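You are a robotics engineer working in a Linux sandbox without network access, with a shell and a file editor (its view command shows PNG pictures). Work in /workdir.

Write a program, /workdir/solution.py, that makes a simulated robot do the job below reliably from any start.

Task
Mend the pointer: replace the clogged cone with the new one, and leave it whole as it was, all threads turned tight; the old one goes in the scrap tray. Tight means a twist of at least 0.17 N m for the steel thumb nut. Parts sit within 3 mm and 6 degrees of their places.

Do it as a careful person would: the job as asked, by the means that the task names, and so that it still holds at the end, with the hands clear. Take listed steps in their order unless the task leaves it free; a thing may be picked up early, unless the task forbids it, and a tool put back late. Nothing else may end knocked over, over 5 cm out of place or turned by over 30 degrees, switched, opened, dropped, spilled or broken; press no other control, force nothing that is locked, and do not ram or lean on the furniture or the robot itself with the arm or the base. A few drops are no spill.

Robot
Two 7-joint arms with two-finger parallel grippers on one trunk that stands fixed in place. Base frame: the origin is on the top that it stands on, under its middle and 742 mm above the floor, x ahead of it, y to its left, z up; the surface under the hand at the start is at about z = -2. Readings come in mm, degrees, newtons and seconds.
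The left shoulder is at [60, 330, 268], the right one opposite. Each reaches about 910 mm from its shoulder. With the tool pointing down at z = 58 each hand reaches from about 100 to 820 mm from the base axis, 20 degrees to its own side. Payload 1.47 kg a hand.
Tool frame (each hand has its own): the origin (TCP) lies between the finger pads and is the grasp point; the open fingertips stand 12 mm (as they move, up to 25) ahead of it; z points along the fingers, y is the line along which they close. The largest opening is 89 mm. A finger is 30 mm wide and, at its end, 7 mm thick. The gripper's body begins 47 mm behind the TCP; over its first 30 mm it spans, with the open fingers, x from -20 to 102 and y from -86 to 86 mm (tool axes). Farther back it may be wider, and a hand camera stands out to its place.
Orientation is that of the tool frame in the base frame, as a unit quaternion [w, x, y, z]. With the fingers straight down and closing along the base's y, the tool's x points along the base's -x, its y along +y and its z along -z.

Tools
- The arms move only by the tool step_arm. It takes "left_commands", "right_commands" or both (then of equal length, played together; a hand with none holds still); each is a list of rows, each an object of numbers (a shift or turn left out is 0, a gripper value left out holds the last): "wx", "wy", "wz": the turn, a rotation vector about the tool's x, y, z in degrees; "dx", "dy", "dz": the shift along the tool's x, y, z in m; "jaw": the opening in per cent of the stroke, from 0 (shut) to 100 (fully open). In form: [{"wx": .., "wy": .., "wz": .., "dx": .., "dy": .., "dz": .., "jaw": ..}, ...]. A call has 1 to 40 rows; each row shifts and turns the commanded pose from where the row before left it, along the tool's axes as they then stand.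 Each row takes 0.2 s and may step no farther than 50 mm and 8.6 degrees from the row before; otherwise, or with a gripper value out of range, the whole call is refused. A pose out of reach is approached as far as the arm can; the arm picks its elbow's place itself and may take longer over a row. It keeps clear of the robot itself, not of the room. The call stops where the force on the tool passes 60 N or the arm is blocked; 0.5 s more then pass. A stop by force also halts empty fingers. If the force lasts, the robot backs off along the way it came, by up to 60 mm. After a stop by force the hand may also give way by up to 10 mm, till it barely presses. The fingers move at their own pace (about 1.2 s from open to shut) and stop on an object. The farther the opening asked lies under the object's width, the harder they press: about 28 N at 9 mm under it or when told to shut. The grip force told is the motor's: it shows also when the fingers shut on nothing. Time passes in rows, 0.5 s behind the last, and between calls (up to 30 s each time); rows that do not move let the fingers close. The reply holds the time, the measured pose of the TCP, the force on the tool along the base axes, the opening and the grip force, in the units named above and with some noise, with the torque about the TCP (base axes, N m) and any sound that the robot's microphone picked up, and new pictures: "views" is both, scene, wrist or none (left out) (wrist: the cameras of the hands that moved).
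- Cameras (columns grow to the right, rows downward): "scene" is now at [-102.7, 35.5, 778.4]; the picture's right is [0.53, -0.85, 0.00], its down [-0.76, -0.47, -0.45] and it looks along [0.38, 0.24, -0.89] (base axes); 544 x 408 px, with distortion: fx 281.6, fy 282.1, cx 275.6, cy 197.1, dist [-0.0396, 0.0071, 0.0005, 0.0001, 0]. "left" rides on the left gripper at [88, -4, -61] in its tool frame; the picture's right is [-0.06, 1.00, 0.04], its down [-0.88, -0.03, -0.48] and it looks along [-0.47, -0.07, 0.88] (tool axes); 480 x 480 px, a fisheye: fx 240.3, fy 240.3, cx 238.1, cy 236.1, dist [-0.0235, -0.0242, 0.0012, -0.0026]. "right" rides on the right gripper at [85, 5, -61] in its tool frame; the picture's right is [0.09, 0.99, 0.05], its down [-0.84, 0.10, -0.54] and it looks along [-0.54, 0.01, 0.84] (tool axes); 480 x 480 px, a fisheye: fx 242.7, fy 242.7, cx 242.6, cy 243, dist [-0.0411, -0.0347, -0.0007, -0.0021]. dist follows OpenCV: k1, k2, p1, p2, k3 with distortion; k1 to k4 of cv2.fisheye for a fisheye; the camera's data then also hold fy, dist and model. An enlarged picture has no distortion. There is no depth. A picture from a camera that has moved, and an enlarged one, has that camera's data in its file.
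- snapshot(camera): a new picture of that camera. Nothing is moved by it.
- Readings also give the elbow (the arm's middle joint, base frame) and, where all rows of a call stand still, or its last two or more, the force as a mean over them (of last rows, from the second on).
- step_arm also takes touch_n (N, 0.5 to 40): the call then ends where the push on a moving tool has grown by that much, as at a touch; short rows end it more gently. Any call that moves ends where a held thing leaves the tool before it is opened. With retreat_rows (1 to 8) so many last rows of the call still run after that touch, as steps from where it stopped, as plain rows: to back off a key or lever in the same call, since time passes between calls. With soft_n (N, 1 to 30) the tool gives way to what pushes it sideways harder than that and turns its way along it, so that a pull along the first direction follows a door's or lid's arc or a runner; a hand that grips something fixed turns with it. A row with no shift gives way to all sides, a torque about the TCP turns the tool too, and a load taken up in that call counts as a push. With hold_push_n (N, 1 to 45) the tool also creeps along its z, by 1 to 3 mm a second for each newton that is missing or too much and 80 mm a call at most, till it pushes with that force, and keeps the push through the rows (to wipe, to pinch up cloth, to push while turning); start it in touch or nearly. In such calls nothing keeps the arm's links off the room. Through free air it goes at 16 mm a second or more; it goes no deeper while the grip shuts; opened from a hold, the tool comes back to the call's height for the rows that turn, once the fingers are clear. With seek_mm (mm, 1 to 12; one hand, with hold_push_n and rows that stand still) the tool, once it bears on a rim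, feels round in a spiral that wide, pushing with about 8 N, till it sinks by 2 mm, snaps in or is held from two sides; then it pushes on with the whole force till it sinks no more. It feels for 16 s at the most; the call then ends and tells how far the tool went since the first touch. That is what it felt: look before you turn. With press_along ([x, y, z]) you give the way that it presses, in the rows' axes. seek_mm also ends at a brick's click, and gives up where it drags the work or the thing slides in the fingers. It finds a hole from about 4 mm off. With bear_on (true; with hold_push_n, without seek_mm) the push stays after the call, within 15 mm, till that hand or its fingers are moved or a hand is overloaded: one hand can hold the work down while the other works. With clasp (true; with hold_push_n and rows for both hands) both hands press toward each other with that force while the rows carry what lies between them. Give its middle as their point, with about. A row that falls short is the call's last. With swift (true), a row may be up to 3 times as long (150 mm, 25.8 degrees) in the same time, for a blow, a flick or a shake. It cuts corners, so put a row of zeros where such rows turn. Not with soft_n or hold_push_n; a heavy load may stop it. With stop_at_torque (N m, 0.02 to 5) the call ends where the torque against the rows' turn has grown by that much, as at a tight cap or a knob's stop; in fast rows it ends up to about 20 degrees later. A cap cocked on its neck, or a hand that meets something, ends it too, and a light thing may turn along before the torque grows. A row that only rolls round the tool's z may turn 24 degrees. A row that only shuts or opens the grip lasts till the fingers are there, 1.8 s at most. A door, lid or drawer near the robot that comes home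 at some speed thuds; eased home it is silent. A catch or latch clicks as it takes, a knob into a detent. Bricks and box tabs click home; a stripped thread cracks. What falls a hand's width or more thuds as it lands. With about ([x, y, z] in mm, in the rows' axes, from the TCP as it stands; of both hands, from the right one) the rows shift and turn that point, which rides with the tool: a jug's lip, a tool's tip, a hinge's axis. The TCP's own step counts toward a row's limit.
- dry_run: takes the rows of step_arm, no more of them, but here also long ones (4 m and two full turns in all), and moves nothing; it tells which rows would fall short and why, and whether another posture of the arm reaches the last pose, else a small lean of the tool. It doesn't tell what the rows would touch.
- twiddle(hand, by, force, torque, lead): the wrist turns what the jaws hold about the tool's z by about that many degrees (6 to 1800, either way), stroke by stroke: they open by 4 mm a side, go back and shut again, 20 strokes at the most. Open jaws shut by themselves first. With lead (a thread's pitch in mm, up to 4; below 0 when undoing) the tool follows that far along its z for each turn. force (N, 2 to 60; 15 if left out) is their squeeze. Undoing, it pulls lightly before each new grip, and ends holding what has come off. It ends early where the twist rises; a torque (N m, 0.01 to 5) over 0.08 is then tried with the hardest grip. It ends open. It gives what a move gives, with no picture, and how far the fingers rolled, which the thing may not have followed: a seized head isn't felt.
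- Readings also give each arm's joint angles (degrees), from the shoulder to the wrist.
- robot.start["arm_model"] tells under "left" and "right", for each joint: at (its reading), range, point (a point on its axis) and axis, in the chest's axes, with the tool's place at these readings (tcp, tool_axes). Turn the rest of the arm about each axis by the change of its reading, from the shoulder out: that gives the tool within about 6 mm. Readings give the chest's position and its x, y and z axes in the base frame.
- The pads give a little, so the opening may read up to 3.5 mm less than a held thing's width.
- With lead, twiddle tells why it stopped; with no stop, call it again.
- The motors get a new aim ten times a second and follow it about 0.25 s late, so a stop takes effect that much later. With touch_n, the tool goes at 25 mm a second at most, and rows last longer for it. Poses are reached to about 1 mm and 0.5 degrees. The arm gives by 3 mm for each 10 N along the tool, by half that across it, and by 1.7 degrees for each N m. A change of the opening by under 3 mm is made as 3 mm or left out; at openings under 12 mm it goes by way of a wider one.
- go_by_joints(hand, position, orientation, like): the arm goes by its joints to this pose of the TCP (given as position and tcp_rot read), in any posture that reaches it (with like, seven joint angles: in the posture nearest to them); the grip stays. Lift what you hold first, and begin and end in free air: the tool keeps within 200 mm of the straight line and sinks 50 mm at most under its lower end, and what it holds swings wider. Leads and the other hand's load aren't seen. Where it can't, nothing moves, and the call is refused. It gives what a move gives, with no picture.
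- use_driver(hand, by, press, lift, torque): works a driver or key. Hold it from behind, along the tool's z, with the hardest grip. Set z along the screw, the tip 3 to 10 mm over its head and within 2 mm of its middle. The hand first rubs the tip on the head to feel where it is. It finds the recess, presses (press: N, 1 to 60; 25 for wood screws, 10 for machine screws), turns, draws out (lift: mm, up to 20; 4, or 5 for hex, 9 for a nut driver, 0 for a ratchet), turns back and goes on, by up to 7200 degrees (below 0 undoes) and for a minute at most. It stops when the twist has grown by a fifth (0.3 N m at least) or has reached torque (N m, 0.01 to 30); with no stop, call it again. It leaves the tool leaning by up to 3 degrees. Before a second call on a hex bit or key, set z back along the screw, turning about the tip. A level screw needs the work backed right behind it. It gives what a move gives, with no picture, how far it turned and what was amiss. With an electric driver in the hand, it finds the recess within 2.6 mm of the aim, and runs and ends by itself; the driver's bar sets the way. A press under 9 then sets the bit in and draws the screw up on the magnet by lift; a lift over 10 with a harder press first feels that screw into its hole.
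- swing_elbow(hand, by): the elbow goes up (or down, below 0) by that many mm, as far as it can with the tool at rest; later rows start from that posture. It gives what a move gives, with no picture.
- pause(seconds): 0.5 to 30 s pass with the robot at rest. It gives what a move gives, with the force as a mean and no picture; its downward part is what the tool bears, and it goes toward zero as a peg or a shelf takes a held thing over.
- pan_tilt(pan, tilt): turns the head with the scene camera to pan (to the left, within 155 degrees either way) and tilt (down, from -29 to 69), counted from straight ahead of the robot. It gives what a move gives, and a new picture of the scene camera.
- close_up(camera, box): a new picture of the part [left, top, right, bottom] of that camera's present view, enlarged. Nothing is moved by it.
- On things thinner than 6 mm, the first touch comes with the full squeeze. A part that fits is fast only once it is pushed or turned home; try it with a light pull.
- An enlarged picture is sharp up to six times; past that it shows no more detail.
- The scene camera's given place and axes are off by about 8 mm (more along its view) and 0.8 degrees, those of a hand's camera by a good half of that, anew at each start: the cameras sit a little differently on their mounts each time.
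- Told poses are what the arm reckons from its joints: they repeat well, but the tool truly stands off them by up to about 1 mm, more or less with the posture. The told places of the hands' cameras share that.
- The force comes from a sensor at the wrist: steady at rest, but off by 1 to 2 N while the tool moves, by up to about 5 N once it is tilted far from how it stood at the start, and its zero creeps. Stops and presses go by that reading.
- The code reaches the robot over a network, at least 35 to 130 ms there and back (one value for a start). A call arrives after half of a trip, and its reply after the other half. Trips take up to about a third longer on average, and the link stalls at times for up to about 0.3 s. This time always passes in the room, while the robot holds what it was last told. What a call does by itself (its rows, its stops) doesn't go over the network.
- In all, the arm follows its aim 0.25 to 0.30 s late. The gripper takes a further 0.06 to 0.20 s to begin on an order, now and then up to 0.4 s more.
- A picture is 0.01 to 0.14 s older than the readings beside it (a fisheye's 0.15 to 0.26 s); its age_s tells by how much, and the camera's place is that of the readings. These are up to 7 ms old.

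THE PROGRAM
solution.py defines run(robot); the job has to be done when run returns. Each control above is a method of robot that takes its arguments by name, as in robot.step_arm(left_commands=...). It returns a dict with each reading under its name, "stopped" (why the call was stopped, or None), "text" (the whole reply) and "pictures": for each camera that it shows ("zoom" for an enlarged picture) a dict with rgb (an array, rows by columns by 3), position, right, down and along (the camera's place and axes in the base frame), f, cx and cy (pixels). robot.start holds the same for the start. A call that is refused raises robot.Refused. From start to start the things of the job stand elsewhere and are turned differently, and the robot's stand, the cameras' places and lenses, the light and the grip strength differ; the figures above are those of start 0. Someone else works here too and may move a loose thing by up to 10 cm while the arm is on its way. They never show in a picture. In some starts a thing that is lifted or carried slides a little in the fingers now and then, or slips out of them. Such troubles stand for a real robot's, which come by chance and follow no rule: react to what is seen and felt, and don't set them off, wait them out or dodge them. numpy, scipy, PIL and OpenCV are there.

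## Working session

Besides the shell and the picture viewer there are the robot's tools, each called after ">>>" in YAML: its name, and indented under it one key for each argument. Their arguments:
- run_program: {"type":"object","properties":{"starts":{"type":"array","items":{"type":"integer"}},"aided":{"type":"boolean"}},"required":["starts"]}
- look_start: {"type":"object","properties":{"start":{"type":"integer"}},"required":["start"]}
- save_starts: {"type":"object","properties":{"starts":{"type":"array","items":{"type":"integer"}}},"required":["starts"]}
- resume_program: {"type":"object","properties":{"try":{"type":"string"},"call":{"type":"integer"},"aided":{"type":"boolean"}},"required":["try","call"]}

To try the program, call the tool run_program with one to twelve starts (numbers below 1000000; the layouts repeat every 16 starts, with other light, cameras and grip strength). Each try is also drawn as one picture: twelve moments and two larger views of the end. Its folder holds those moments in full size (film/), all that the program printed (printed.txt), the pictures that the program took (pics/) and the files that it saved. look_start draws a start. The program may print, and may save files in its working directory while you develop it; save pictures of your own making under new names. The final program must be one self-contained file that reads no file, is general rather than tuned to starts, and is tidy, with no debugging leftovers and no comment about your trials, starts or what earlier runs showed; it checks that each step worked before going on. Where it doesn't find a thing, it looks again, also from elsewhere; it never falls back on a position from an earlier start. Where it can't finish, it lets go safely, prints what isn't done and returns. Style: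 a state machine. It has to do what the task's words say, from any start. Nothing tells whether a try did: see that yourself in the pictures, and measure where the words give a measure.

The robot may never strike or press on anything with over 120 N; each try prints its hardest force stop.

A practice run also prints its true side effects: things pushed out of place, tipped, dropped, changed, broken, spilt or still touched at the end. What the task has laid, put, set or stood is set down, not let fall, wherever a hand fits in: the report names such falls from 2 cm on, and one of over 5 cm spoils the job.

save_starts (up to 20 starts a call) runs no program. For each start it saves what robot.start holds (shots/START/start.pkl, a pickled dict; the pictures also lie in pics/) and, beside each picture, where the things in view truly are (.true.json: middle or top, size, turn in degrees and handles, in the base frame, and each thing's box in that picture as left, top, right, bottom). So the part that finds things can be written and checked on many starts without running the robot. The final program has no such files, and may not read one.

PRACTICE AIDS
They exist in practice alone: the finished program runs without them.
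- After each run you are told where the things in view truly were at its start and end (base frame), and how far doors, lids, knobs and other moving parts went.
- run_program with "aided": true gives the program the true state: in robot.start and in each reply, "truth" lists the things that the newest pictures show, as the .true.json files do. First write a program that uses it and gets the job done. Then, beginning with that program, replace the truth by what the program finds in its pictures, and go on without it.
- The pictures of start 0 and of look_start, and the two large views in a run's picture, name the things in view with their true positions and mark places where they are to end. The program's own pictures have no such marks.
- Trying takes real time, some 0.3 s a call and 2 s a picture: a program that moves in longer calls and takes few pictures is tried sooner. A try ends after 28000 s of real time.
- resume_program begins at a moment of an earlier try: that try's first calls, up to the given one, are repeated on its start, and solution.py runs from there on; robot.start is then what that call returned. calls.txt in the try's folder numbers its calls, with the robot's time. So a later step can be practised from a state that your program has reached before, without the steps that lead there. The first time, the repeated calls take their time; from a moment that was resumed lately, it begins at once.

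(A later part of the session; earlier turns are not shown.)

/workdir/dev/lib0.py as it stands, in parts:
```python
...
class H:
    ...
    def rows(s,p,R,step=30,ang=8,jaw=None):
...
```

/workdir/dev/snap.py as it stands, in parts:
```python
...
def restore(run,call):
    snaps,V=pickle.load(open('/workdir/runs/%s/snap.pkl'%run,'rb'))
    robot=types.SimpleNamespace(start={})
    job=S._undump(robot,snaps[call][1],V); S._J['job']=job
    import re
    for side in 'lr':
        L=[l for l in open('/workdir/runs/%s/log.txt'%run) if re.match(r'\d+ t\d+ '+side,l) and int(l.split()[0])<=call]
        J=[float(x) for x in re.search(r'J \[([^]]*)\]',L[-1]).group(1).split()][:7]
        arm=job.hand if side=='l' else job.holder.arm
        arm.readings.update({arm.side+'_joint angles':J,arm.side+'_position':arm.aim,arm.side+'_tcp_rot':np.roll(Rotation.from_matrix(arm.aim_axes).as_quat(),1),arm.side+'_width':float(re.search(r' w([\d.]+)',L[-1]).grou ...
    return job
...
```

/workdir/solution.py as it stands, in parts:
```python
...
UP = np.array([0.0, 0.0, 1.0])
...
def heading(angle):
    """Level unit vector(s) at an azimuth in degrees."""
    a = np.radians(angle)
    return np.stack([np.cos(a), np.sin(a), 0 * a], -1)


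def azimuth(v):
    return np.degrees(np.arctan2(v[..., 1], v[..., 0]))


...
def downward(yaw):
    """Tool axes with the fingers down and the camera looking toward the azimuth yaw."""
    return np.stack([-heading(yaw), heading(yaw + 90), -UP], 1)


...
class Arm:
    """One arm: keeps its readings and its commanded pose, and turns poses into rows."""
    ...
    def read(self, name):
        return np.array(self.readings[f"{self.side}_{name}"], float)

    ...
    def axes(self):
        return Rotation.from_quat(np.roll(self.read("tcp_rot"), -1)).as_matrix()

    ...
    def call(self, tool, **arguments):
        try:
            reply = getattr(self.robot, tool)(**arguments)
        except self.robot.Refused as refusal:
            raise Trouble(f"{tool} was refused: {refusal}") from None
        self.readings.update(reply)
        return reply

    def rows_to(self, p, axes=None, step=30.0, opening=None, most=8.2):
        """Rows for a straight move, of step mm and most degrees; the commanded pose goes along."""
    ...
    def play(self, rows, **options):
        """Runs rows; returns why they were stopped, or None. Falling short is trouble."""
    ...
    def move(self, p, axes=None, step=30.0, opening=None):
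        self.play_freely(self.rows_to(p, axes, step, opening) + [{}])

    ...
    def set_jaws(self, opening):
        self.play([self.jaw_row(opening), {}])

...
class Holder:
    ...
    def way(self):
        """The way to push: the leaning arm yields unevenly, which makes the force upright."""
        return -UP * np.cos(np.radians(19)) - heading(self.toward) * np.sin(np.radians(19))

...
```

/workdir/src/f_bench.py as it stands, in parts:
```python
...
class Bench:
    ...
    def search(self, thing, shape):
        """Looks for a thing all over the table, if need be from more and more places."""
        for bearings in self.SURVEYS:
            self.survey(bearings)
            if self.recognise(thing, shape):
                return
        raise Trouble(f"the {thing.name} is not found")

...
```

```bash
cd /workdir && cat > dev/hold.py <<'E'
# hold.py RUN FROM TO: one line per call with holder and base
import sys,re
a,b=int(sys.argv[2]),int(sys.argv[3]); n=0; out=[]
for l in open('/workdir/runs/%s/log.txt'%sys.argv[1]):
    l=re.sub(r' +',' ',l.rstrip()).replace('[ ','[').replace(' ]',']')
    m=re.match(r'(\d+) t\d+ (.) (\S+) (.*) J \[[^]]*\](.*)',l)
    if m: n=int(m[1])
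    if not a<=n<=b: continue
    if m: out.append('%d %s %s %s %s'%(n,m[2],m[3].split('/')[-1][:7],m[4],m[5][:25]))
    elif 'HOLD' in l: out[-1]+=' |H'+l.split('HOLD')[1].split('Jr')[0]
    elif 'TRUE pointer base' in l: out[-1]+=' |B'+l.split('base')[1].replace('.0','').rsplit('[',1)[0]
    elif l[:2] in('==','!!'): out.append(l[:80])
print('\n'.join(out))
E
python3 dev/hold.py 069_start200 322 400 | awk 'NR<22 || NR%3==0 || /stop|!!|==/' | cut -c1-170; grep -n "passed its limit" runs/069_start200/log.txt | cut -c1-250
```

```text
322 l tighten [265.3 42.2 93.7] y-93.7 F [0.7 0.6 1.4] T-0.03 w23.9  |H [228. 13.4 31.9] F [-2.5 -1. 32.6]  |B [266, 44, 34] -112 0 
323 l tighten [264.9 42.4 93.6] y-96.2 F [2.8 0.6 -0.3] T0.00 w23.9  |H [227.6 13.3 31.9] F [-3.5 -1.7 33.7]  |B [265, 44, 34] -112 0 
324 l tighten [264.6 42.8 93.6] y-99.2 F [2.7 0.3 0.1] T0.00 w23.9  |H [227.2 13.3 31.9] F [-1.8 0.4 29.1]  |B [265, 43, 34] -112 0 
325 l tighten [264.6 42.9 93.4] y-102.3 F [3. 0.9 0.5] T-0.06 w23.7  |H [227.2 13.1 32.] F [-2.7 -0.3 31.3] 
326 l tighten [264.8 42.9 93.3] y-105.2 F [1.8 0.7 0.6] T-0.02 w23.7  |H [227.3 13.1 31.9] F [-3.6 -2. 33.7] 
327 l tighten [264.8 43.1 93.1] y-108.2 F [2.7 0.4 0.3] T0.06 w23.2  |H [227.1 12.8 31.8] F [-2.4 0. 30.5]  |B [265, 43, 34] -113 0 
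328 l tighten [264.6 43.3 93.] y-111.1 F [4.3 -0.2 0.1] T0.09 w23.2  |H [226.9 12.9 31.9] F [-3. -0.4 31.1] 
329 l tighten [264.8 43.1 93.] y-114.1 F [2.7 -0.2 0.2] T0.10 w23.7  |H [226.8 12.8 31.8] F [-2. 1.2 28.1] 
330 l tighten [265. 43.3 93.] y-116.9 F [4.2 -0.7 0.2] T0.15 w23.7  |H [226.7 13. 31.9] F [-4.3 -0.9 33.1]  |B [265, 43, 34] -114 0 
331 l tighten [265.4 42.8 93.1] y-119.9 F [3.5 0.8 0.2] T0.21 w23.7  |H [226.7 12.8 31.9] F [-4.4 -1.3 32.9]  |B [266, 43, 34] -114 0 
332 l tighten [265.7 42.7 93.2] y-122.8 F [4.7 -1.8 0.2] T0.19 w23.7  |H [226.4 13.1 31.7] F [-2.8 1.6 29.]  |B [266, 43, 34] -115 0 
333 l tighten [265.8 42.5 93.3] y-125.7 F [4.9 0. 0.2] T0.19 w23.9  |H [226.4 13.1 31.8] F [-4. 0.5 30.2]  |B [266, 42, 34] -115 0 
334 l tighten [265.5 42.2 93.] y-129.0 F [3.5 0.2 0.] T0.14 w23.9  |H [226.3 13. 31.8] F [-5.2 -2.4 34.7] 
335 l tighten [265.7 42.3 93.2] y-132.2 F [6.9 0.9 -0.2] T0.12 w23.9  |H [226.3 13.2 31.8] F [-4.7 -1.1 32.6]  |B [266, 43, 34] -116 0 
336 l tighten [265.3 42. 93.2] y-135.0 F [5. -0.6 0.] T0.11 w23.9  |H [226.2 13.1 31.7] F [-5.6 -2.1 35.9]  |B [266, 42, 34] -116 0 
337 l tighten [265.3 42.2 93.4] y-138.1 F [3.9 -1.1 -0.1] T0.08 w23.9  |H [226.3 13.2 31.8] F [-5. -1.5 34.2]  |B [266, 43, 34] -116 0 
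338 l tighten [265.5 42.3 93.6] y-141.2 F [3.3 0.3 0.] T-0.04 w23.9  |H [226.4 13.2 31.7] F [-3.4 0.1 30.7]  |B [266, 42, 34] -116 0 
339 l tighten [265.3 42.3 93.8] y-144.3 F [3.1 0.8 0.1] T-0.10 w23.7  |H [226.3 13.2 31.7] F [-3.6 0.4 30.6]  |B [266, 43, 34] -116 0 
340 l tighten [265.1 42.4 94.] y-147.4 F [2.9 -0.1 0.7] T0.00 w23.2  |H [226.3 13.3 31.7] F [-4.9 -1.1 33.3] 
341 l tighten [265.1 42.1 94.1] y-150.3 F [3.8 0.2 0.7] T0.11 w23.2  |H [226.4 13.3 31.7] F [-6.1 -2.5 36.5] 
342 l tighten [265.2 42. 94.7] y-153.3 F [2.1 -0.2 1.7] T0.12 w23.7  |H [226.4 13.5 31.7] F [-4.7 0.6 31.8]  |B [267, 43, 34] -117 0 
345 l tighten [265.5 41.8 95.2] y-162.3 F [2.8 -0.7 1.2] T0.09 w23.9  |H [226.6 13.8 31.9] F [-3.1 1.8 29.5]  |B [268, 42, 34] -118 0 
348 l tighten [266.1 43.4 94.9] y-171.2 F [3.4 3.5 4.3] T-0.01 w23.9  |H [223.6 9.8 27.3] F [-7.1 -4.3 31.4]  |B [270, 44, 34] -118 0 
351 l tighten [265.6 44.3 94.7] y-180.3 F [3.7 5.8 3.6] T0.12 w23.2  |H [223.7 9. 25.3] F [-7.1 -4.9 33.1]  |B [271, 44, 34] -118 0 
353 l set_jaw [265. 44.1 94.] y-182.7 F [-0.3 0.6 0.1] T-0.01 w37.5  stopped in row 1 (right  |H [220.4 2.1 13.1] F [-2.7 -1.3 4.2]  |B [276, 48, 34] -116 0 
!! TROUBLE the nut takes only 0.18 N m
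== recover 353
355 l set_jaw [265.1 44.1 94.1] y-182.7 F [-0.4 0.4 0.3] T-0.01 w43.7  |H [220.5 2.3 13.2] F [-1.9 -1.5 4.3] 
358 r move [229.5 10.7 45.6] y-48.1 F [-0.7 -0.1 -0.2] T-0.04 w0.0 
== plan 360
== tighten 360
363 r take_po [211. -65.1 209.9] y-29.7 F [-0.7 -0.1 -0.4] T-0.07 w0.0 
367 r feel_to [237.8 14.6 38.] y-49.8 F [-0.8 0.6 0.1] T-0.10 w0.0 
370 r apply [242.6 20.5 30.] y-49.9 F [0.4 -3.9 32.3] T-0.04 w3.7  |B [278, 51, 34] -116 0 
375 l move [277. 51.1 113.4] y-139.8 F [-0.5 0.6 0.1] T-0.01 w41.6  |H [242.6 20.5 30.] F [0.1 -4. 32.3] 
378 l tighten [277. 50.9 93.7] y-96.2 F [-0.1 -0.2 0.1] T-0.08 w23.7  stopped in row 2 (left h |H [242.3 21. 29.8] F [-1.2 -1.4 31.9] 
381 l tighten [277.3 50.8 93.6] y-100.0 F [-1.3 0.7 2.9] T0.33 w23.9  |H [242.4 21.3 29.7] F [-1.6 -1.5 32.1] 
384 l tighten [277.2 51. 93.5] y-109.4 F [0.3 0.1 -0.1] T0.19 w23.9  |H [242.3 21.2 29.6] F [-2.1 -1.6 32.3] 
387 l tighten [277.3 51.3 93.6] y-118.4 F [-0.4 0.2 0.1] T0.08 w23.7  |H [242.3 21.2 29.6] F [-1.8 -1.5 32.] 
390 l tighten [277.3 51.4 93.5] y-127.0 F [-0.7 1.3 0.7] T0.31 w23.7  |H [242.3 21.3 29.6] F [-1.7 -1.6 31.8] 
393 l tighten [277.2 51.7 93.5] y-136.1 F [2. 0.7 -0.1] T0.12 w23.9  |H [241.9 21.6 29.3] F [-1.2 -0.3 29.1]  |B [278, 52, 34] -118 0 
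396 l tighten [277.4 51.2 93.3] y-145.3 F [0.9 1.6 0.2] T0.06 w23.9  |H [240.7 21.4 29.] F [-2.2 -0.4 31.3] 
399 l tighten [277.5 51. 93.4] y-154.3 F [3.2 1.1 0.] T0.00 w23.7  |H [240.1 21. 28.7] F [-4.5 -1.9 34.6] 
852:353 t647 l tighten/let_go/set_jaws [265.   44.1  94. ] y-182.7 F [-0.3  0.6  0.1] T-0.01 w37.5 J [ 39  -9  15 151   3  37  49 318] stopped in row 1 (right hand): the force on the tool passed its limit at 72 N (the readings are from after the stop
```

```bash
cd /workdir && cat dev/tq; cat > dev/tq2.py <<'E'
import sys,re,glob
for d in sorted(sum((glob.glob('/workdir/runs/%s*'%p) for p in sys.argv[1:]),[])):
    st=''; rows=[]; nut=base=0; last=None
    for l in open(d+'/log.txt'):
        if l.startswith('=='):
            st=l.split()[1]
            if st=='tighten': rows.append('||')
        m=re.match(r' +TRUE (steel thumb nut|pointer base) \[.*?\] ([-\d.]+)',l)
        if m:
            if m[1][0]=='s': nut=float(m[2])
            else: base=float(m[2])
            if rows and isinstance(rows[-1],list) and fresh: rows[-1][3]=nut-base
        m=re.match(r'(\d+) t\d+ l tighten .* y([-\d.]+) .* T([-\d.]+) w([\d.]+)',l)
        if re.match(r'\d',l): fresh=False
        if m:
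            y=float(m[2])
            if last is not None and 0<last-y<5: rows.append([y,float(m[3]),float(m[4]),nut-base]); fresh=True
            last=y
    r0=next((r[3] for r in rows if r!='||'),0)
    print(d.split('/')[-1],' '.join(r if r=='||' else '%d/%d/%d'%(round(r[1]*100),round(r[2]*10)%100,(r0-r[3]+180)%360-180) for r in rows))
E
python3 dev/tq2.py 069 059 058
```

```text
#!/usr/bin/env python3
import sys,glob,re
for pre in sys.argv[1:]:
  for d in sorted(glob.glob('/workdir/runs/%s*'%pre)):
    try: L=open(d+'/log.txt').read().split('\n')
    except OSError: continue
    out=[];on=False;pre_=[]
    for l in L:
        m=re.match(r'\d+ t\d+ l tighten\S* \[.*?\] y(\S+) F .* T(\S+) w',l)
        if m:
            if 'torque grew' in l: on=True; out.append('(%s) STOP'%' '.join(pre_[-3:]))
            (out if on else pre_).append('%d'%(100*float(m.group(2))))
        elif on and 'TRUE steel' in l: out.append('[%d]'%float(l.split(']')[1].split()[0]))
        elif l.startswith('=='): on=False
    if out: print(d.split('/')[-1],*out)
058_start113 || 25/48/0 31/44/1 24/44/1 19/44/1 24/40/2 32/40/3 38/40/5
058_start128 || 25/40/0 32/40/2 36/44/4 37/44/5 36/44/6
058_start133 || 11/35/0 26/35/0 31/35/2 30/35/4 33/41/4
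058_start134 || 6/42/0 11/42/3 10/42/6 17/42/9 15/42/10 15/42/10 12/42/10 3/38/10 14/38/10 15/30/11 18/38/13 29/38/15 30/38/16 24/42/18
058_start135 || 36/56/0 46/56/2 46/56/3 40/56/3 41/52/3
058_start139 || 7/48/0 12/48/2 3/48/5 5/48/8 28/48/11 36/48/13 33/48/16
058_start141 || 4/57/0 11/57/3 26/57/6 24/59/6 24/59/6
058_start143 || 15/48/0 22/48/3 30/48/5 26/48/7 25/52/8
059_start146 || 10/51/0 19/51/2 16/51/5 12/51/8 29/47/10 39/47/12 47/47/14 50/47/16
059_start147 || 32/60/0 34/60/3 37/56/3 24/56/3 25/52/4
059_start148 || 21/32/0 18/32/3 25/32/5 39/32/8 43/32/10 48/32/13
059_start152 || 7/36/0 10/32/3 15/32/5 16/32/7 17/32/9 21/36/11 23/36/13 26/36/15 24/36/16 24/39/16
059_start153 || 11/43/0 23/43/3 17/43/3 16/43/3 10/39/3 19/36/3 23/36/5 31/36/6 35/39/8 35/39/10
059_start154 || 21/52/0 23/52/3 30/52/5 25/52/5 24/49/6
059_start156 || 20/52/0 13/48/0 8/48/0 7/44/0 19/44/0 27/44/1 35/44/3 37/48/5 28/48/5
059_start158 || 2/56/0 6/56/3 10/56/6 6/56/7 15/52/8 15/52/10 24/52/12 27/52/14 27/52/16 36/52/18
069_start200 || 0/39/0 0/39/0 -6/37/0 -2/37/0 6/32/0 9/32/2 10/37/4 15/37/4 21/37/6 19/37/7 19/39/8 14/39/8 12/39/7 11/39/7 8/39/7 -4/39/7 -10/37/7 0/32/7 11/32/8 12/37/7 10/37/9 9/39/8 9/39/9 9/39/8 8/39/9 -1/39/9 2/39/8 1/37/8 12/32/8 20/32/8 || -8/37/11 37/37/10 33/39/11 23/39/11 24/39/11 19/39/11 16/39/11 16/39/11 8/37/11 17/37/11 20/32/11 31/37/11 31/37/12 15/39/12 12/39/12 11/39/13 11/39/12 6/39/13 1/39/12 -9/37/12 0/37/12 3/32/12 14/37/12 18/37/12 12/37/13 13/39/13 12/39/13 9/39/12 6/39/13 -4/39/13 -5/39/13
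```

```bash
cd /workdir && cat src/d_shapes.py; cat dev/hz; dev/hz 069; dev/hz 059; dev/hz 058; grep -nE "^ +(24[0-9]|25[0-9]|26[0-7]|36[0-9]|37[0-4]) fit|TRUE pointer base|^==" runs/069_start200/log.txt | sed -E 's/ +/ /g' | awk -F: '$1<480' | grep -v '== plan' | cut -c1-110 | tail -42
```

```text
# ---------------------------------------------------------------- the things, in mm at size 1

FLANGE, BOSS, SPINDLE = 21.0, 29.0, 87.0
PITCH, THREAD = 1.25, 7.7
BASE = Shape("pointer", [(47.5, 0), (47.9, 2.5), (47.9, 12), (38.4, FLANGE), (24, FLANGE), (24, 27.5),
                         (22.5, BOSS), (3.9, BOSS), (3.9, 85.8), (2.8, SPINDLE)],
             [(22.5, BOSS), (2.8, SPINDLE)])
OLD, NEW = (Shape(name, [(18.3, 0), (18.3, 10.5), (14.45, 30.2)],
                  [(14.45, 30.2), (6.25, 30.2), (4.2, 30.2), (18.3, 0), (4.2, 0)],
                  seat=BOSS, hold=2.5, rests=(0, 101, 180))
            for name in ("clogged cone", "new cone"))
COLLAR = Shape("collar", [(10.9, 0), (11.3, 0.5), (11.3, 14.5), (10.8, 15)],
               [(10.8, 15), (4.6, 15), (10.9, 0), (4.6, 0)], seat=59.2, hold=2.5, rests=(0, 90))
NUT = Shape("nut", [(7.5, 0), (7.5, 5), (12.5, 5), (12.5, 14), (11.5, 15)],
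            [(11.5, 15), (4.2, 15), (12.5, 5), (7.5, 0), (4.2, 0)],
            seat=74.2, hold=4.5, rests=(0, 45, 90, 180))
HOOD = Shape("hood", [(27, 0), (27, 71.5), (26.5, 73.7), (25, 75.4), (23, 76), (12, 76.9)], [(27, 0)],
             seat=FLANGE, hold=48, crest=14, rests=(0, 90))
TUBE, TUBE_OFFSET = Shape("tube", [(6.05, 0), (6.05, 13.4), (5.4, 14)], [(4.2, 14)]), 15.0
TIP = Shape("spindle's tip", [(3.9, 0), (3.9, 8.8), (2.8, 10)], [(2.8, 10)], seat=SPINDLE - 10)
TRAY = Rim("scrap tray", 115, 95, 27)
#!/usr/bin/env python3
# hz PREFIX...: the holder's tip (radius from the axis, height over the flange) at the touch and after the push
import glob,re,sys,numpy as np
for pre in sys.argv[1:]:
  for d in sorted(glob.glob('/workdir/runs/%s*'%pre)):
    try: L=open(d+'/log.txt').read().split('\n')
    except OSError: continue
    m=re.search(r'z (\S+) size (\S+)',[l for l in L if l.startswith('END')][-1]); z,size=map(float,m.groups())
    n=int(d.split('start')[-1].split('_')[0]); out=[]; P=None
    for i,l in enumerate(L):
        if 'fit look_at pointer' in l: P=np.array(re.findall(r'\[([^]]*)\]',l)[0].split(),float)
        if ' r ' in l and 'apply/feel_to' in l and 'TOUCH' in l and P is not None:
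            nx=[x for x in L[i+1:i+9] if re.match(r'\d+ t',x)]
            if not nx or 'apply' not in nx[0]: continue
            s=''
            for x in (l,nx[0]):
                a=[np.array(s.split(),float) for s in re.findall(r'\[([^]]*)\]',x)[:3]]
                y=np.radians(float(re.search(r' y(\S+)',x).group(1))+90)
                tip=a[0]+17.2*np.array([np.cos(y),np.sin(y),-1])
                s+='%.1f/%.1f '%(np.hypot(*(tip-P)[:2])/size,tip[2]-z-21*size)
            out.append(s+'F%d'%(a[1][:2]@[np.cos(y),np.sin(y)])+(' STOP' if 'stopped' in nx[0] else ''))
    print(n,'L%d'%(n%16),'%.3f'%size,' | '.join(out))
200 L8 0.963 29.6/2.8 29.0/2.1 F0 | 27.7/2.6 27.1/1.9 F-2 | 28.3/2.7 27.3/1.9 F-2 | 26.9/2.6 26.8/0.1 F-2
146 L2 1.022 30.7/2.4 31.4/1.6 F-5 | 27.7/2.5 28.1/1.7 F-5 | 28.0/2.6 28.6/1.8 F-6
147 L3 1.041 30.7/3.1 31.2/2.3 F-7 | 28.0/3.0 28.5/2.4 F-5 | 28.2/3.3 29.0/2.2 F-3
148 L4 0.962 30.5/2.5 31.8/1.4 F-5 | 26.9/2.2 28.8/1.5 F-5 | 27.0/2.3 28.4/1.5 F-3
152 L8 0.966 30.7/3.0 31.0/2.6 F-5 | 28.2/3.1 28.6/2.6 F-4 | 28.1/3.3 28.5/2.8 F-3
153 L9 0.976 30.3/2.9 31.4/1.9 F-4 | 27.7/2.7 28.6/1.8 F-4 | 27.7/2.9 28.6/1.9 F-3
154 L10 1.007 30.4/3.4 30.7/2.3 F-4 | 27.3/3.2 28.4/2.3 F-3 | 27.1/3.0 28.2/2.5 F-5
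156 L12 1.008 30.2/3.3 31.2/2.7 F-3 | 27.1/3.4 27.8/2.6 F-5 | 27.5/3.1 28.7/2.7 F-6
158 L14 1.038 29.6/3.0 30.9/2.3 F-4 | 27.9/3.1 28.6/2.1 F-5 | 27.7/3.3 28.9/2.1 F-5
113 L1 0.989 30.3/0.5 30.8/-0.2 F-2 | 26.8/0.7 27.7/-0.2 F0 | 28.2/0.8 28.7/0.1 F-3
128 L0 0.992 30.6/2.9 31.6/2.1 F-6 | 27.6/2.6 28.3/1.8 F-4 | 27.6/2.8 28.3/1.9 F-4
133 L5 0.969 31.0/2.9 31.8/2.3 F0 | 28.3/2.9 28.8/2.3 F0 | 28.1/3.0 29.1/2.2 F0
134 L6 0.965 29.8/3.4 30.7/2.6 F-5 | 30.2/3.4 30.9/2.6 F-4 | 27.6/3.1 28.8/2.4 F-4 | 28.0/3.1 29.0/2.4 F-4
135 L7 1.027 30.3/3.2 30.7/2.7 F-5 | 27.6/3.3 28.2/2.6 F-4 | 27.9/3.2 28.3/2.7 F-5
139 L11 0.995 30.1/3.3 30.5/2.7 F-5 | 28.1/3.2 28.5/2.6 F-5 | 28.8/3.2 29.1/2.7 F-6
141 L13 1.040 30.0/3.0 30.8/2.5 F-6 | 28.1/3.1 28.7/2.3 F-3 | 27.9/3.1 28.5/2.3 F-4
143 L15 1.017 30.7/2.7 31.1/2.0 F-6 | 28.0/2.7 28.9/1.9 F-4 | 27.7/2.5 28.2/2.0 F-3
173: TRUE pointer base [263.0, 43.0, 34.0] -107.0 0 [-8.0, 77.0]
179: TRUE pointer base [264.0, 41.0, 34.0] -108.0 0 [-8.0, 77.0]
183: TRUE pointer base [264.0, 42.0, 34.0] -108.0 0 [-8.0, 77.0]
189: TRUE pointer base [263.0, 42.0, 34.0] -108.0 0 [-8.0, 77.0]
195: TRUE pointer base [265.0, 42.0, 34.0] -108.0 0 [-8.0, 76.0]
199: TRUE pointer base [264.0, 42.0, 34.0] -108.0 0 [-8.0, 77.0]
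209: TRUE pointer base [263.0, 42.0, 34.0] -108.0 0 [-8.0, 77.0]
216:== lift_off 105
228: TRUE pointer base [263.0, 43.0, 34.0] -108.0 0 [-8.0, 77.0]
231:== park 116
245:== lift_off 124
258: TRUE pointer base [262.0, 42.0, 34.0] -108.0 0 [-8.0, 77.0]
261:== park 134
274:== lift_off 142
288:== scrap 152
301:== find 159
307:== fetch 164
323:== park 176
337:== fetch 184
351:== set_on 196
368: TRUE pointer base [263.0, 41.0, 34.0] -108.0 0 [-8.0, 77.0]
372:== fetch 208
383:== set_on 217
397: TRUE pointer base [262.0, 41.0, 34.0] -108.0 0 [-8.0, 77.0]
399: TRUE pointer base [263.0, 41.0, 34.0] -108.0 0 [-8.0, 77.0]
404:== fetch 231
414: 240 fit clasp nut [319.28 284.57 -7.48] d [-0.46 -0.25 0. ] size 0.960 tilt 0.0 sup 0.93 agree 0.91
416:== set_on 240
419: 242 fit look_at pointer [261.95 40.93 -7.48] d [ 0.01 -0.67 0. ] size 0.963 tilt 0.0 sup 0.68 agree 0.79
420: 243 fit check_grip nut [233.41 29.02 92.43] d [-0.02 0.19 0.22] size 0.960 tilt 0.3 sup 0.91 agree 0.85
421: 244 fit look_at pointer [261.93 40.65 -7.48] d [-0.02 -0.27 0. ] size 0.963 tilt 0.0 sup 0.61 agree 0.82
422: 245 fit set_on spindle's tip [262.06 40.58 66.7 ] d [ 0.13 -0.07 0. ] size 0.963 tilt 0.0 sup 0.74 agree 
428: TRUE pointer base [263.0, 40.0, 34.0] -108.0 0 [-8.0, 77.0]
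433: 251 fit check_grip nut [262.6 40.13 71.09] d [-0.09 -0.14 -0.44] size 0.960 tilt 0.3 sup 0.93 agree 0.75
436:== tighten 252
439: 255 fit look_at pointer [261.95 39.82 -7.48] d [0.02 0.17 0. ] size 0.963 tilt 0.0 sup 0.68 agree 0.81
449: TRUE pointer base [264.0, 41.0, 34.0] -108.0 0 [-8.0, 76.0]
454: TRUE pointer base [265.0, 43.0, 34.0] -108.0 0 [-8.0, 77.0]
457: 265 fit look_at pointer [264.25 42.68 -7.48] d [ 0.3 -0.14 0. ] size 0.963 tilt 0.0 sup 0.62 agree 0.80
460: 267 fit look_at pointer [263.95 42.74 -7.48] d [-0.3 0.06 0. ] size 0.963 tilt 0.0 sup 0.64 agree 0.80
470: TRUE pointer base [264.0, 43.0, 34.0] -108.0 0 [-8.0, 77.0]
476: TRUE pointer base [264.0, 44.0, 34.0] -109.0 0 [-8.0, 77.0]
```

```bash
cd /workdir && cat > dev/rat.py <<'E'
import sys,re,glob,numpy as np
for d in sorted(sum((glob.glob('/workdir/runs/%s*'%p) for p in sys.argv[1:]),[])):
    segs=[]; size=''
    for l in open(d+'/log.txt'):
        if l.startswith('=='): segs.append([l.split()[1],[],[],None])
        if l.startswith('END'): size=l.split()[-1]
        if 'hold_base/apply' in l or re.search(r'/apply \[',l): segs[-1][3]=re.search(r' w([\d.]+)',l)[1]
        if 'HOLD' in l: segs[-1][1].append(np.r_[tuple(np.array(s.split(),float) for s in re.findall(r'\[([^]]*)\]',l)[:2])])
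        m=re.match(r' +TRUE pointer base \[(.*?)\] ([-\d.]+)',l)
        if m and segs[-1][1]: segs[-1][2].append([*map(float,m[1].split(',')),float(m[2])])
    s=''
    for n,H,B,w in segs:
        if n in('undo_nut','tighten') and len(H)>5:
            H=np.array(H); B=np.array(B or [[0]*4])
            s+=' | %s w%s F%.0f sd %.1f walk %.1f dz %.1f yaw %d'%(n[0],w,H[:,5].mean(),np.diff(H[:,5]).std()/1.4,np.hypot(*(H[-1]-H[0])[:2]),(H[-1]-H[0])[2],(B[-1]-B[0])[3])
    print(d.split('/')[-1][:3],d.split('start')[-1],size,s)
E
python3 dev/rat.py 057 058 059 061 062 063 069
```

```text
057 113 0.990  | u w0.0 F31 sd 0.2 walk 0.4 dz -0.2 yaw 0 | t w0.0 F32 sd 0.3 walk 0.7 dz 0.0 yaw -1
057 115 1.035  | u w0.0 F33 sd 0.8 walk 1.7 dz -0.1 yaw 0 | t w0.0 F33 sd 0.6 walk 2.1 dz 0.0 yaw -1
057 120 0.960  | u w0.0 F33 sd 1.0 walk 2.1 dz 0.2 yaw 0 | t w0.0 F33 sd 1.0 walk 2.4 dz -0.2 yaw -2
057 122 1.001  | u w0.0 F31 sd 0.3 walk 1.3 dz 0.1 yaw 0 | t w0.0 F31 sd 0.3 walk 2.0 dz 0.0 yaw 0
057 124 1.005  | u w0.0 F32 sd 0.1 walk 0.7 dz 0.0 yaw 0 | t w0.0 F32 sd 0.2 walk 1.3 dz -0.2 yaw -1
058 113 0.989  | u w0.0 F31 sd 0.2 walk 0.4 dz 0.0 yaw 0 | t w0.0 F33 sd 0.3 walk 1.3 dz -0.4 yaw 0
058 128 0.992  | u w0.0 F33 sd 0.1 walk 0.1 dz 0.0 yaw 0 | t w0.0 F34 sd 0.3 walk 0.2 dz 0.0 yaw 0
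058 133 0.969  | u w0.0 F31 sd 0.2 walk 1.5 dz 0.0 yaw 1 | t w0.0 F31 sd 0.3 walk 2.2 dz 0.1 yaw 1
058 134 0.965  | u w0.0 F33 sd 0.1 walk 0.8 dz 0.1 yaw 0 | t w0.0 F32 sd 0.1 walk 1.2 dz 0.1 yaw 0
058 135 1.027  | u w0.0 F33 sd 0.2 walk 1.4 dz -0.1 yaw 0 | t w0.0 F32 sd 0.8 walk 2.0 dz -0.2 yaw -1
058 139 0.995  | u w0.0 F34 sd 0.2 walk 1.4 dz -0.2 yaw 0 | t w0.0 F32 sd 0.7 walk 2.2 dz -0.1 yaw -1
058 141 1.040  | u w0.0 F32 sd 0.6 walk 0.6 dz 0.2 yaw 0 | t w0.0 F33 sd 0.4 walk 0.9 dz 0.1 yaw -1
058 143 1.017  | u w0.0 F33 sd 0.3 walk 1.0 dz 0.2 yaw 0 | t w0.0 F32 sd 0.5 walk 0.8 dz -0.1 yaw 0
059 146 1.022  | u w0.0 F33 sd 0.4 walk 1.0 dz 0.1 yaw 0 | t w0.0 F32 sd 0.4 walk 1.7 dz -0.1 yaw 0
059 147 1.041  | u w0.0 F32 sd 1.0 walk 0.5 dz 0.1 yaw 1 | t w0.0 F34 sd 1.4 walk 2.1 dz 0.1 yaw -1
059 148 0.962  | u w0.0 F34 sd 0.1 walk 0.2 dz 0.0 yaw 0 | t w0.0 F34 sd 0.5 walk 0.5 dz 0.0 yaw 1
059 152 0.966  | u w0.0 F34 sd 1.6 walk 1.8 dz -0.3 yaw 0 | t w0.0 F33 sd 2.2 walk 2.4 dz -0.3 yaw -1
059 153 0.976  | u w0.0 F33 sd 0.3 walk 0.1 dz 0.0 yaw 0 | t w0.0 F32 sd 0.2 walk 0.1 dz -0.1 yaw 0
059 154 1.007  | u w0.0 F32 sd 0.2 walk 1.7 dz -0.1 yaw 0 | t w0.0 F33 sd 0.3 walk 1.9 dz 0.0 yaw 0
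059 156 1.008  | u w0.0 F32 sd 0.2 walk 0.5 dz -0.2 yaw 0 | t w0.0 F34 sd 0.2 walk 1.2 dz -0.1 yaw 0
059 158 1.038  | u w0.0 F34 sd 0.1 walk 0.1 dz 0.0 yaw 0 | t w0.0 F33 sd 0.2 walk 0.3 dz 0.0 yaw 0
061 160 0.991  | u w0.0 F32 sd 0.7 walk 0.7 dz -0.1 yaw 0 | t w0.0 F33 sd 0.6 walk 1.3 dz 0.1 yaw 0
061 162 1.023  | u w0.0 F34 sd 0.1 walk 0.1 dz 0.0 yaw 0 | t w0.0 F35 sd 0.1 walk 0.2 dz 0.0 yaw 0
061 167 1.025  | u w0.0 F33 sd 0.5 walk 1.5 dz 0.0 yaw 0 | t w0.0 F32 sd 0.4 walk 2.0 dz -0.1 yaw 0
061 168 0.968 
061 171 0.995  | u w0.0 F35 sd 1.6 walk 0.5 dz 0.0 yaw 0 | t w0.0 F34 sd 0.2 walk 0.3 dz 0.0 yaw 0
061 173 1.037  | u w0.0 F33 sd 0.5 walk 1.1 dz -0.3 yaw -1 | t w0.0 F32 sd 0.5 walk 1.0 dz -0.1 yaw 0
062 168 0.968  | u w0.0 F30 sd 7.5 walk 1.2 dz 0.6 yaw 0 | u w2.4 F33 sd 0.1 walk 0.2 dz -0.5 yaw 0 | t w2.4 F33 sd 0.7 walk 0.5 dz -1.1 yaw 0
063 168 0.968  | u w0.0 F33 sd 0.1 walk 0.3 dz 0.0 yaw 0 | t w0.0 F32 sd 0.2 walk 0.3 dz 0.0 yaw 0
069 200 0.963  | u w0.0 F33 sd 1.9 walk 1.0 dz 0.2 yaw -2 | t w0.0 F32 sd 3.2 walk 12.7 dz -18.7 yaw -8 | t w3.7 F32 sd 1.5 walk 2.1 dz -1.2 yaw -8
```

```bash
cd /workdir && grep -n "hold_base/apply\|^== undo\|^== pull" runs/069_start200/log.txt | cut -c1-110 | head -8; python3 dev/hold.py 069_start200 80 100 | cut -c1-150
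```

```text
38:== pull_hood 33
42:37 t62 r pull_hood/hold_base/apply/go/take_posture [197.2 -75.1 209.9] y-28.3 F [-0.1 -0.1  0.3] T-0.02 w0.
43:39 t64 r pull_hood/hold_base/apply/move [200.7  -5.2 152.9] y-53.4 F [-1.2  0.6 -0.3] T-0.09 w0.0 J [   6  
44:40 t66 r pull_hood/hold_base/apply/move [209.4   0.7  68. ] y-53.3 F [-0.5 -0.2  0.1] T-0.02 w0.0 J [   6  
45:41 t68 r pull_hood/hold_base/apply/feel_to [218.1   6.7  38.4] y-53.4 F [-0.5 -0.3 -0.1] T-0.01 w0.0 J [   
46:42 t70 r pull_hood/hold_base/apply [223.4  11.4  37.9] y-53.3 F [-0.5 -0.5  0.2] T0.00 w0.0 J [   1    7   
49:43 t72 r pull_hood/hold_base/apply/feel_to [223.2  11.8  32.7] y-53.4 F [-0.3 -0.3 -0.1] T0.00 w0.0 J [   2
52:44 t76 r pull_hood/hold_base/apply [222.9  13.3  32. ] y-53.5 F [ 0.7 -2.3 32.5] T-0.03 w0.0 J [   3   12  
80 r apply [229.3 11.5 31.8] y-49.0 F [0.1 -4.2 32.6] T-0.01 w0.0  |B [263, 41, 34] -106 0 
81 l glide [262. 39.2 147.9] y-137.9 F [-0.1 0.3 -0.1] T0.00 w42.3  |H [229.3 11.5 31.8] F [0. -4. 32.6] 
83 l move [262.4 41. 123.7] y-138.1 F [-0.1 -0.1 0.2] T0.00 w42.3  |H [229.3 11.5 31.7] F [0.1 -4.2 32.6] 
85 l move [262.4 41.5 113.6] y-138.1 F [-0.4 0.2 0.2] T0.00 w42.3  |H [229.3 11.4 31.7] F [-0.6 -3.3 32.4] 
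86 l feel_to [262.5 41.4 93.8] y-138.1 F [-0.2 -0.1 0.] T0.00 w42.3  |H [229.3 11.4 31.7] F [-0.5 -3.1 32.5] 
87 l undo_nu [262.9 41.3 94.4] y-93.6 F [0.6 0.1 0.] T0.00 w23.9  |H [229.3 11.8 31.7] F [-0.4 -2.5 32.5]  |B [263, 42, 34] -106 0 
88 l undo_nu [263.1 40.9 95.7] y-93.7 F [0.4 -0.2 0.] T0.01 w23.9  |H [229.3 11.9 31.7] F [-0.4 -2.5 32.5] 
89 l undo_nu [262.9 41.1 97.2] y-93.6 F [0.2 0.3 -0.3] T0.01 w23.9  |H [229.3 12. 31.7] F [-0.3 -2.1 32.1] 
90 l undo_nu [262.9 41. 98.5] y-93.3 F [3. -0.5 -0.1] T0.01 w23.9  |H [229.2 12.8 32.1] F [-3. -3.9 37.7]  |B [263, 42, 34] -107 0 
91 l undo_nu [262.8 40.8 99.6] y-93.7 F [1.7 0.3 -0.2] T0.01 w23.9  |H [229.1 12.5 32.1] F [-3.2 -4. 37.3] 
92 l undo_nu [263.5 40.6 100.9] y-93.1 F [2.4 -1.9 0.] T-0.01 w23.2  |H [229.5 12.4 32.] F [-0.2 -1.3 31.5]  |B [264, 42, 34] -107 0 
93 l undo_nu [262.9 40.9 102.1] y-93.4 F [1.1 -1.7 0.] T0.00 w23.2  |H [229.1 13.1 32.1] F [0.1 1.4 28.7]  |B [263, 42, 34] -107 0 
94 l feel_to [262.7 40.9 102.1] y-93.7 F [1.6 -0.5 0.1] T0.00 w23.2  TOUCH |H [228.8 13.2 32.] F [-2.5 -1.3 34.]  |B [263, 43, 34] -107 0 
95 l undo_nu [262.8 41.1 100.7] y-161.0 F [-0.3 0.7 0.9] T-0.01 w23.2  |H [229.6 12.3 32.] F [-1.1 -2.7 34.3]  |B [264, 41, 34] -108 0 
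96 l undo_nu [263.4 40.6 101.] y-93.4 F [3.2 -2.5 0.] T-0.01 w23.2  |H [229.3 12.6 32.] F [0. -0.5 31.5]  |B [264, 42, 34] -108 0 
97 l feel_to [262.8 41.1 101.2] y-93.3 F [-0.2 -0.5 -0.2] T0.01 w23.2  TOUCH |H [228.7 12.8 32.] F [-2.3 -1.2 33.1]  |B [263, 42, 34] -108 0 
98 l undo_nu [263.2 41.5 99.8] y-160.7 F [-0.2 0. -0.2] T0.01 w23.2  |H [229.9 12.3 31.9] F [0.2 -1.1 31.5]  |B [265, 42, 34] -108 0 
99 l undo_nu [263.2 40.6 100.6] y-93.4 F [2.7 -1.1 0.1] T-0.01 w23.2  |H [229.4 12.4 31.9] F [-1.7 -2.2 33.5]  |B [264, 42, 34] -108 0 
100 l feel_to [263. 40.8 103.5] y-93.6 F [0.4 -0.4 -0.9] T0.00 w23.2  |H [229.2 12.5 32.] F [-1.4 -0.7 31.9] 
```

```bash
cd /workdir && cat > dev/probe.py <<'E'
def run(robot):
    R=dict(robot.start); L=Arm(robot,'left',R); H=Arm(robot,'right',R)
    np.set_printoptions(precision=1,suppress=True)
    toward=azimuth(H.axes[:,2]); way=-UP*np.cos(np.radians(19))-heading(toward)*np.sin(np.radians(19))
    def sample(tag,n=10):
        F=[]
        for i in range(n):
            L.play([{'dz':0.00002*(-1)**i}]); F.append(np.r_[H.position,H.force,H.read('torque')*100])
        F=np.array(F); print(tag,F.mean(0),'sd',F.std(0),'w',H.width)
    sample('asis')
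    L.set_jaws(35); sample('left open')
    H.play([{'dx':0.00002},{}]); sample('no bear_on')
    for push in (15,22,30,38):
        H.play([{}]*15,hold_push_n=push,press_along=(way@H.axes).tolist(),bear_on=True); sample('push%d'%push)
    H.play([{}]*15,hold_push_n=30,press_along=(way@H.axes).tolist(),bear_on=True); sample('push30')
E
cat src/*.py dev/probe.py > solution.py
```

```text
(no output)
```

>>> resume_program:
  try: "069_start200"
  call: 93

```text
start 200: the program ran to its end; ended at 301 s after 87 calls; force stops 0; side effects: lp base is still touched; picture: runs/070_start200/film.png
truly, at the start (base frame, mm): new cone middle [165.0, 199.0, 7.0], turned -40.0 degrees; pointer hood middle [260.0, 38.0, 56.0], turned -106.0 degrees; scrap tray top [214.0, -116.0, -4.0], turned -118.0 degrees; leaflet middle [504.0, -16.0, 131.0], turned -93.0 degrees; tone block middle [292.0, -208.0, 3.0], turned -81.0 degrees; tone block middle [393.0, -336.0, 3.0], turned 21.0 degrees; scrap tray middle [214.0, -116.0, 6.0], turned -118.0 degrees; tone block middle [218.0, -241.0, 3.0], turned -122.0 degrees; pointer base middle [260.0, 38.0, 34.0], turned -106.0 degrees; tone block middle [307.0, -447.0, 3.0], turned 155.0 degrees
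truly, at the end (base frame, mm): new cone middle [165.0, 199.0, 7.0], turned -40.0 degrees; clamp collar middle [264.0, 41.0, 56.0], turned -111.0 degrees; steel thumb nut middle [264.0, 41.0, 77.0], turned -50.0 degrees; pointer hood middle [290.0, 165.0, 36.0], turned 54.0 degrees; clogged cone middle [264.0, 41.0, 35.0], turned -111.0 degrees; scrap tray top [214.0, -116.0, -4.0], turned -118.0 degrees; pointer base middle [264.0, 41.0, 34.0], turned -108.0 degrees; scrap tray middle [214.0, -116.0, 6.0], turned -118.0 degrees; tone block middle [292.0, -208.0, 3.0], turned -81.0 degrees; leaflet middle [504.0, -16.0, 131.0], turned -93.0 degrees; tone block middle [218.0, -241.0, 3.0], turned -122.0 degrees; tone block middle [393.0, -336.0, 3.0], turned 21.0 degrees
asis [229.   13.   31.9  -1.8  -0.6  32.8  29.6 -32.    1.5] sd [0.  0.  0.  0.9 1.1 2.1 5.7 2.6 4.6] w 0.0
left open [230.   13.1  32.2   0.2  -0.5  32.1  35.1 -34.   -2.6] sd [0.1 0.1 0.  0.7 1.1 2.  7.4 2.8 6.2] w 0.0
no bear_on [229.9  12.9  32.2  -0.9  -1.   32.9  33.8 -36.7 -11.3] sd [ 0.1  0.1  0.   1.1  1.6  2.8 13.2  4.1  8.9] w 0.0
push15 [229.6  12.   32.4  -0.4   0.7  17.5  17.8 -27.   -3.5] sd [0.  0.  0.  0.1 0.1 0.1 1.8 1.4 1.1] w 0.0
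push22 [229.5  11.9  32.2  -0.3  -2.   25.4  21.7 -35.   -2.4] sd [0.  0.  0.  0.1 0.1 0.2 1.2 2.  1.6] w 0.0
push30 [229.3  11.8  32.   -0.7  -2.9  32.8  23.9 -40.   -3.8] sd [0.  0.  0.  0.1 0.1 0.1 1.6 1.7 1.4] w 0.0
push38 [229.   12.   31.5  -1.4  -4.6  42.4  29.8 -51.1  -5.1] sd [0.  0.  0.  0.1 0.1 0.1 1.3 1.3 0.7] w 0.0
push30 [229.2  12.1  31.7  -0.9  -2.7  32.7  24.3 -42.1 -10.3] sd [0.  0.  0.  0.1 0.2 0.1 2.  1.3 1.6] w 0.0
```

```bash
cd /workdir && sed -i 's/for push in (15,22,30,38):/for push in (27,24,21,18,15,12):/; /left open/d; /no bear_on/d' dev/probe.py && cat src/*.py dev/probe.py > solution.py
```

```text
(no output)
```

>>> resume_program:
  try: "069_start200"
  call: 93

```text
start 200: the program ran to its end; ended at 305 s after 87 calls; force stops 0; side effects: lp base is still touched; lp nut is still touched; picture: runs/071_start200/film.png
truly, at the start (base frame, mm): new cone middle [165.0, 199.0, 7.0], turned -40.0 degrees; pointer hood middle [260.0, 38.0, 56.0], turned -106.0 degrees; scrap tray top [214.0, -116.0, -4.0], turned -118.0 degrees; leaflet middle [504.0, -16.0, 131.0], turned -93.0 degrees; tone block middle [292.0, -208.0, 3.0], turned -81.0 degrees; tone block middle [393.0, -336.0, 3.0], turned 21.0 degrees; scrap tray middle [214.0, -116.0, 6.0], turned -118.0 degrees; tone block middle [218.0, -241.0, 3.0], turned -122.0 degrees; pointer base middle [260.0, 38.0, 34.0], turned -106.0 degrees; tone block middle [307.0, -447.0, 3.0], turned 155.0 degrees
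truly, at the end (base frame, mm): new cone middle [165.0, 199.0, 7.0], turned -40.0 degrees; clamp collar middle [263.0, 42.0, 56.0], turned -110.0 degrees; steel thumb nut middle [263.0, 42.0, 77.0], turned -49.0 degrees; pointer hood middle [290.0, 165.0, 36.0], turned 54.0 degrees; clogged cone middle [263.0, 42.0, 35.0], turned -110.0 degrees; pointer base middle [263.0, 42.0, 34.0], turned -108.0 degrees; scrap tray middle [214.0, -116.0, 6.0], turned -118.0 degrees; leaflet middle [504.0, -16.0, 131.0], turned -93.0 degrees; tone block middle [218.0, -241.0, 3.0], turned -122.0 degrees
asis [229.   13.   31.9  -1.8  -0.6  32.8  29.6 -32.    1.5] sd [0.  0.  0.  0.9 1.1 2.1 5.7 2.6 4.6] w 0.0
push27 [229.1  13.   32.   -1.6  -0.4  29.8  29.3 -29.1   5. ] sd [0.  0.1 0.  0.8 1.1 2.  6.  2.5 2.9] w 0.0
push24 [228.8  13.   32.   -1.3   0.8  26.4  25.2 -31.6   1.1] sd [0.  0.  0.  0.1 0.1 0.1 1.7 1.  1.3] w 0.0
push21 [228.9  13.1  32.1  -1.4   0.7  22.6  20.4 -27.   -1.4] sd [0.  0.  0.  0.1 0.1 0.1 1.1 1.3 1.2] w 0.0
push18 [228.9  13.   32.2  -0.9   1.6  19.6  20.3 -26.7   0. ] sd [0.  0.  0.  0.1 0.1 0.1 1.3 1.6 1.5] w 0.0
push15 [228.9  12.9  32.3  -2.1   2.4  17.3  19.4 -23.    0.8] sd [0.  0.  0.  0.1 0.1 0.1 1.1 1.1 1.6] w 0.0
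push12 [228.9  12.9  32.4  -1.    2.2  12.5  15.4 -19.8   3.2] sd [0.  0.  0.  0.1 0.1 0.1 1.  1.2 1.1] w 0.0
push30 [228.7  12.7  31.9  -2.2  -1.4  32.6  27.1 -35.3   6. ] sd [0.  0.  0.  0.2 0.1 0.1 1.4 2.  2. ] w 0.0
```

```bash
cd /workdir && cat > dev/probe.py <<'E'
def run(robot):
    R=dict(robot.start); L=Arm(robot,'left',R); H=Arm(robot,'right',R)
    np.set_printoptions(precision=1,suppress=True)
    toward=azimuth(H.axes[:,2]); way=-UP*np.cos(np.radians(19))-heading(toward)*np.sin(np.radians(19))
    def yaws():
        t=L.call('snapshot',camera='left')['truth']; t=t.get('things',t) if isinstance(t,dict) else t
        return [(x['name'][-4:],x['centre'][:2],x['yaw']) for x in t if x['name'] in('pointer base','steel thumb nut')]
    y0=L.yaw; print(yaws())
    for push in (20,14,9,5):
        H.play([{}]*15,hold_push_n=push,press_along=(way@H.axes).tolist(),bear_on=True)
        L.set_jaws(12); T=[]
        for i in range(11):
            L.play(L.rows_to(L.aim,downward(y0-3*i-3))); T.append(int(100*L.read('torque')[2]))
            if T[-1]>38: break
        print(push,H.position,H.force,T,yaws())
        L.set_jaws(34); L.move(L.aim,downward(y0))
E
cat src/*.py dev/probe.py > solution.py
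```

```text
(no output)
```

>>> resume_program:
  try: "069_start200"
  call: 86
  aided: true

```text
start 200: the program ran to its end; ended at 210 s after 65 calls; force stops 0; side effects: lp base is still touched; picture: runs/072_start200/film.png
truly, at the start (base frame, mm): new cone middle [165.0, 199.0, 7.0], turned -40.0 degrees; pointer hood middle [260.0, 38.0, 56.0], turned -106.0 degrees; scrap tray top [214.0, -116.0, -4.0], turned -118.0 degrees; leaflet middle [504.0, -16.0, 131.0], turned -93.0 degrees; tone block middle [292.0, -208.0, 3.0], turned -81.0 degrees; tone block middle [393.0, -336.0, 3.0], turned 21.0 degrees; scrap tray middle [214.0, -116.0, 6.0], turned -118.0 degrees; tone block middle [218.0, -241.0, 3.0], turned -122.0 degrees; pointer base middle [260.0, 38.0, 34.0], turned -106.0 degrees; tone block middle [307.0, -447.0, 3.0], turned 155.0 degrees
truly, at the end (base frame, mm): new cone middle [165.0, 199.0, 7.0], turned -40.0 degrees; clamp collar middle [265.0, 41.0, 56.0], turned -140.0 degrees; steel thumb nut middle [265.0, 41.0, 71.0], turned -154.0 degrees; pointer hood middle [290.0, 165.0, 36.0], turned 54.0 degrees; clogged cone middle [265.0, 41.0, 35.0], turned -140.0 degrees; scrap tray top [214.0, -116.0, -4.0], turned -118.0 degrees; pointer base middle [265.0, 41.0, 34.0], turned -140.0 degrees; scrap tray middle [214.0, -116.0, 6.0], turned -118.0 degrees; tone block middle [292.0, -208.0, 3.0], turned -81.0 degrees; leaflet middle [504.0, -16.0, 131.0], turned -93.0 degrees; tone block middle [218.0, -241.0, 3.0], turned -122.0 degrees
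[(' nut', [263.0, 41.0], -106.0), ('base', [263.0, 41.0], -106.0)]
20 [229.3  11.9  32.1] [-0.5 -0.7 22.1] [21, 13, 12, 9, 16, 20, 31, 32, 30, 30, 30] [(' nut', [263.0, 41.0], -117.0), ('base', [263.0, 41.0], -107.0)]
14 [228.8  12.3  32.3] [-2.8  0.3 16.6] [32, 28, 23, 21, 18, 11, 10, 20, 25, 32, 33] [(' nut', [264.0, 40.0], -121.0), ('base', [264.0, 40.0], -110.0)]
9 [227.1  12.5  32.4] [-3.8  1.1 11.5] [22, 27, 32, 24, 20, 16, 17, 16, 15, 12, 14] [(' nut', [265.0, 41.0], -138.0), ('base', [265.0, 41.0], -126.0)]
5 [227.8  11.4  32.7] [-3.3  0.9  5. ] [12, 15, 13, 8, 12, 11, 14, 14, 14, 17, 15] [(' nut', [265.0, 41.0], -154.0), ('base', [265.0, 41.0], -140.0)]
```

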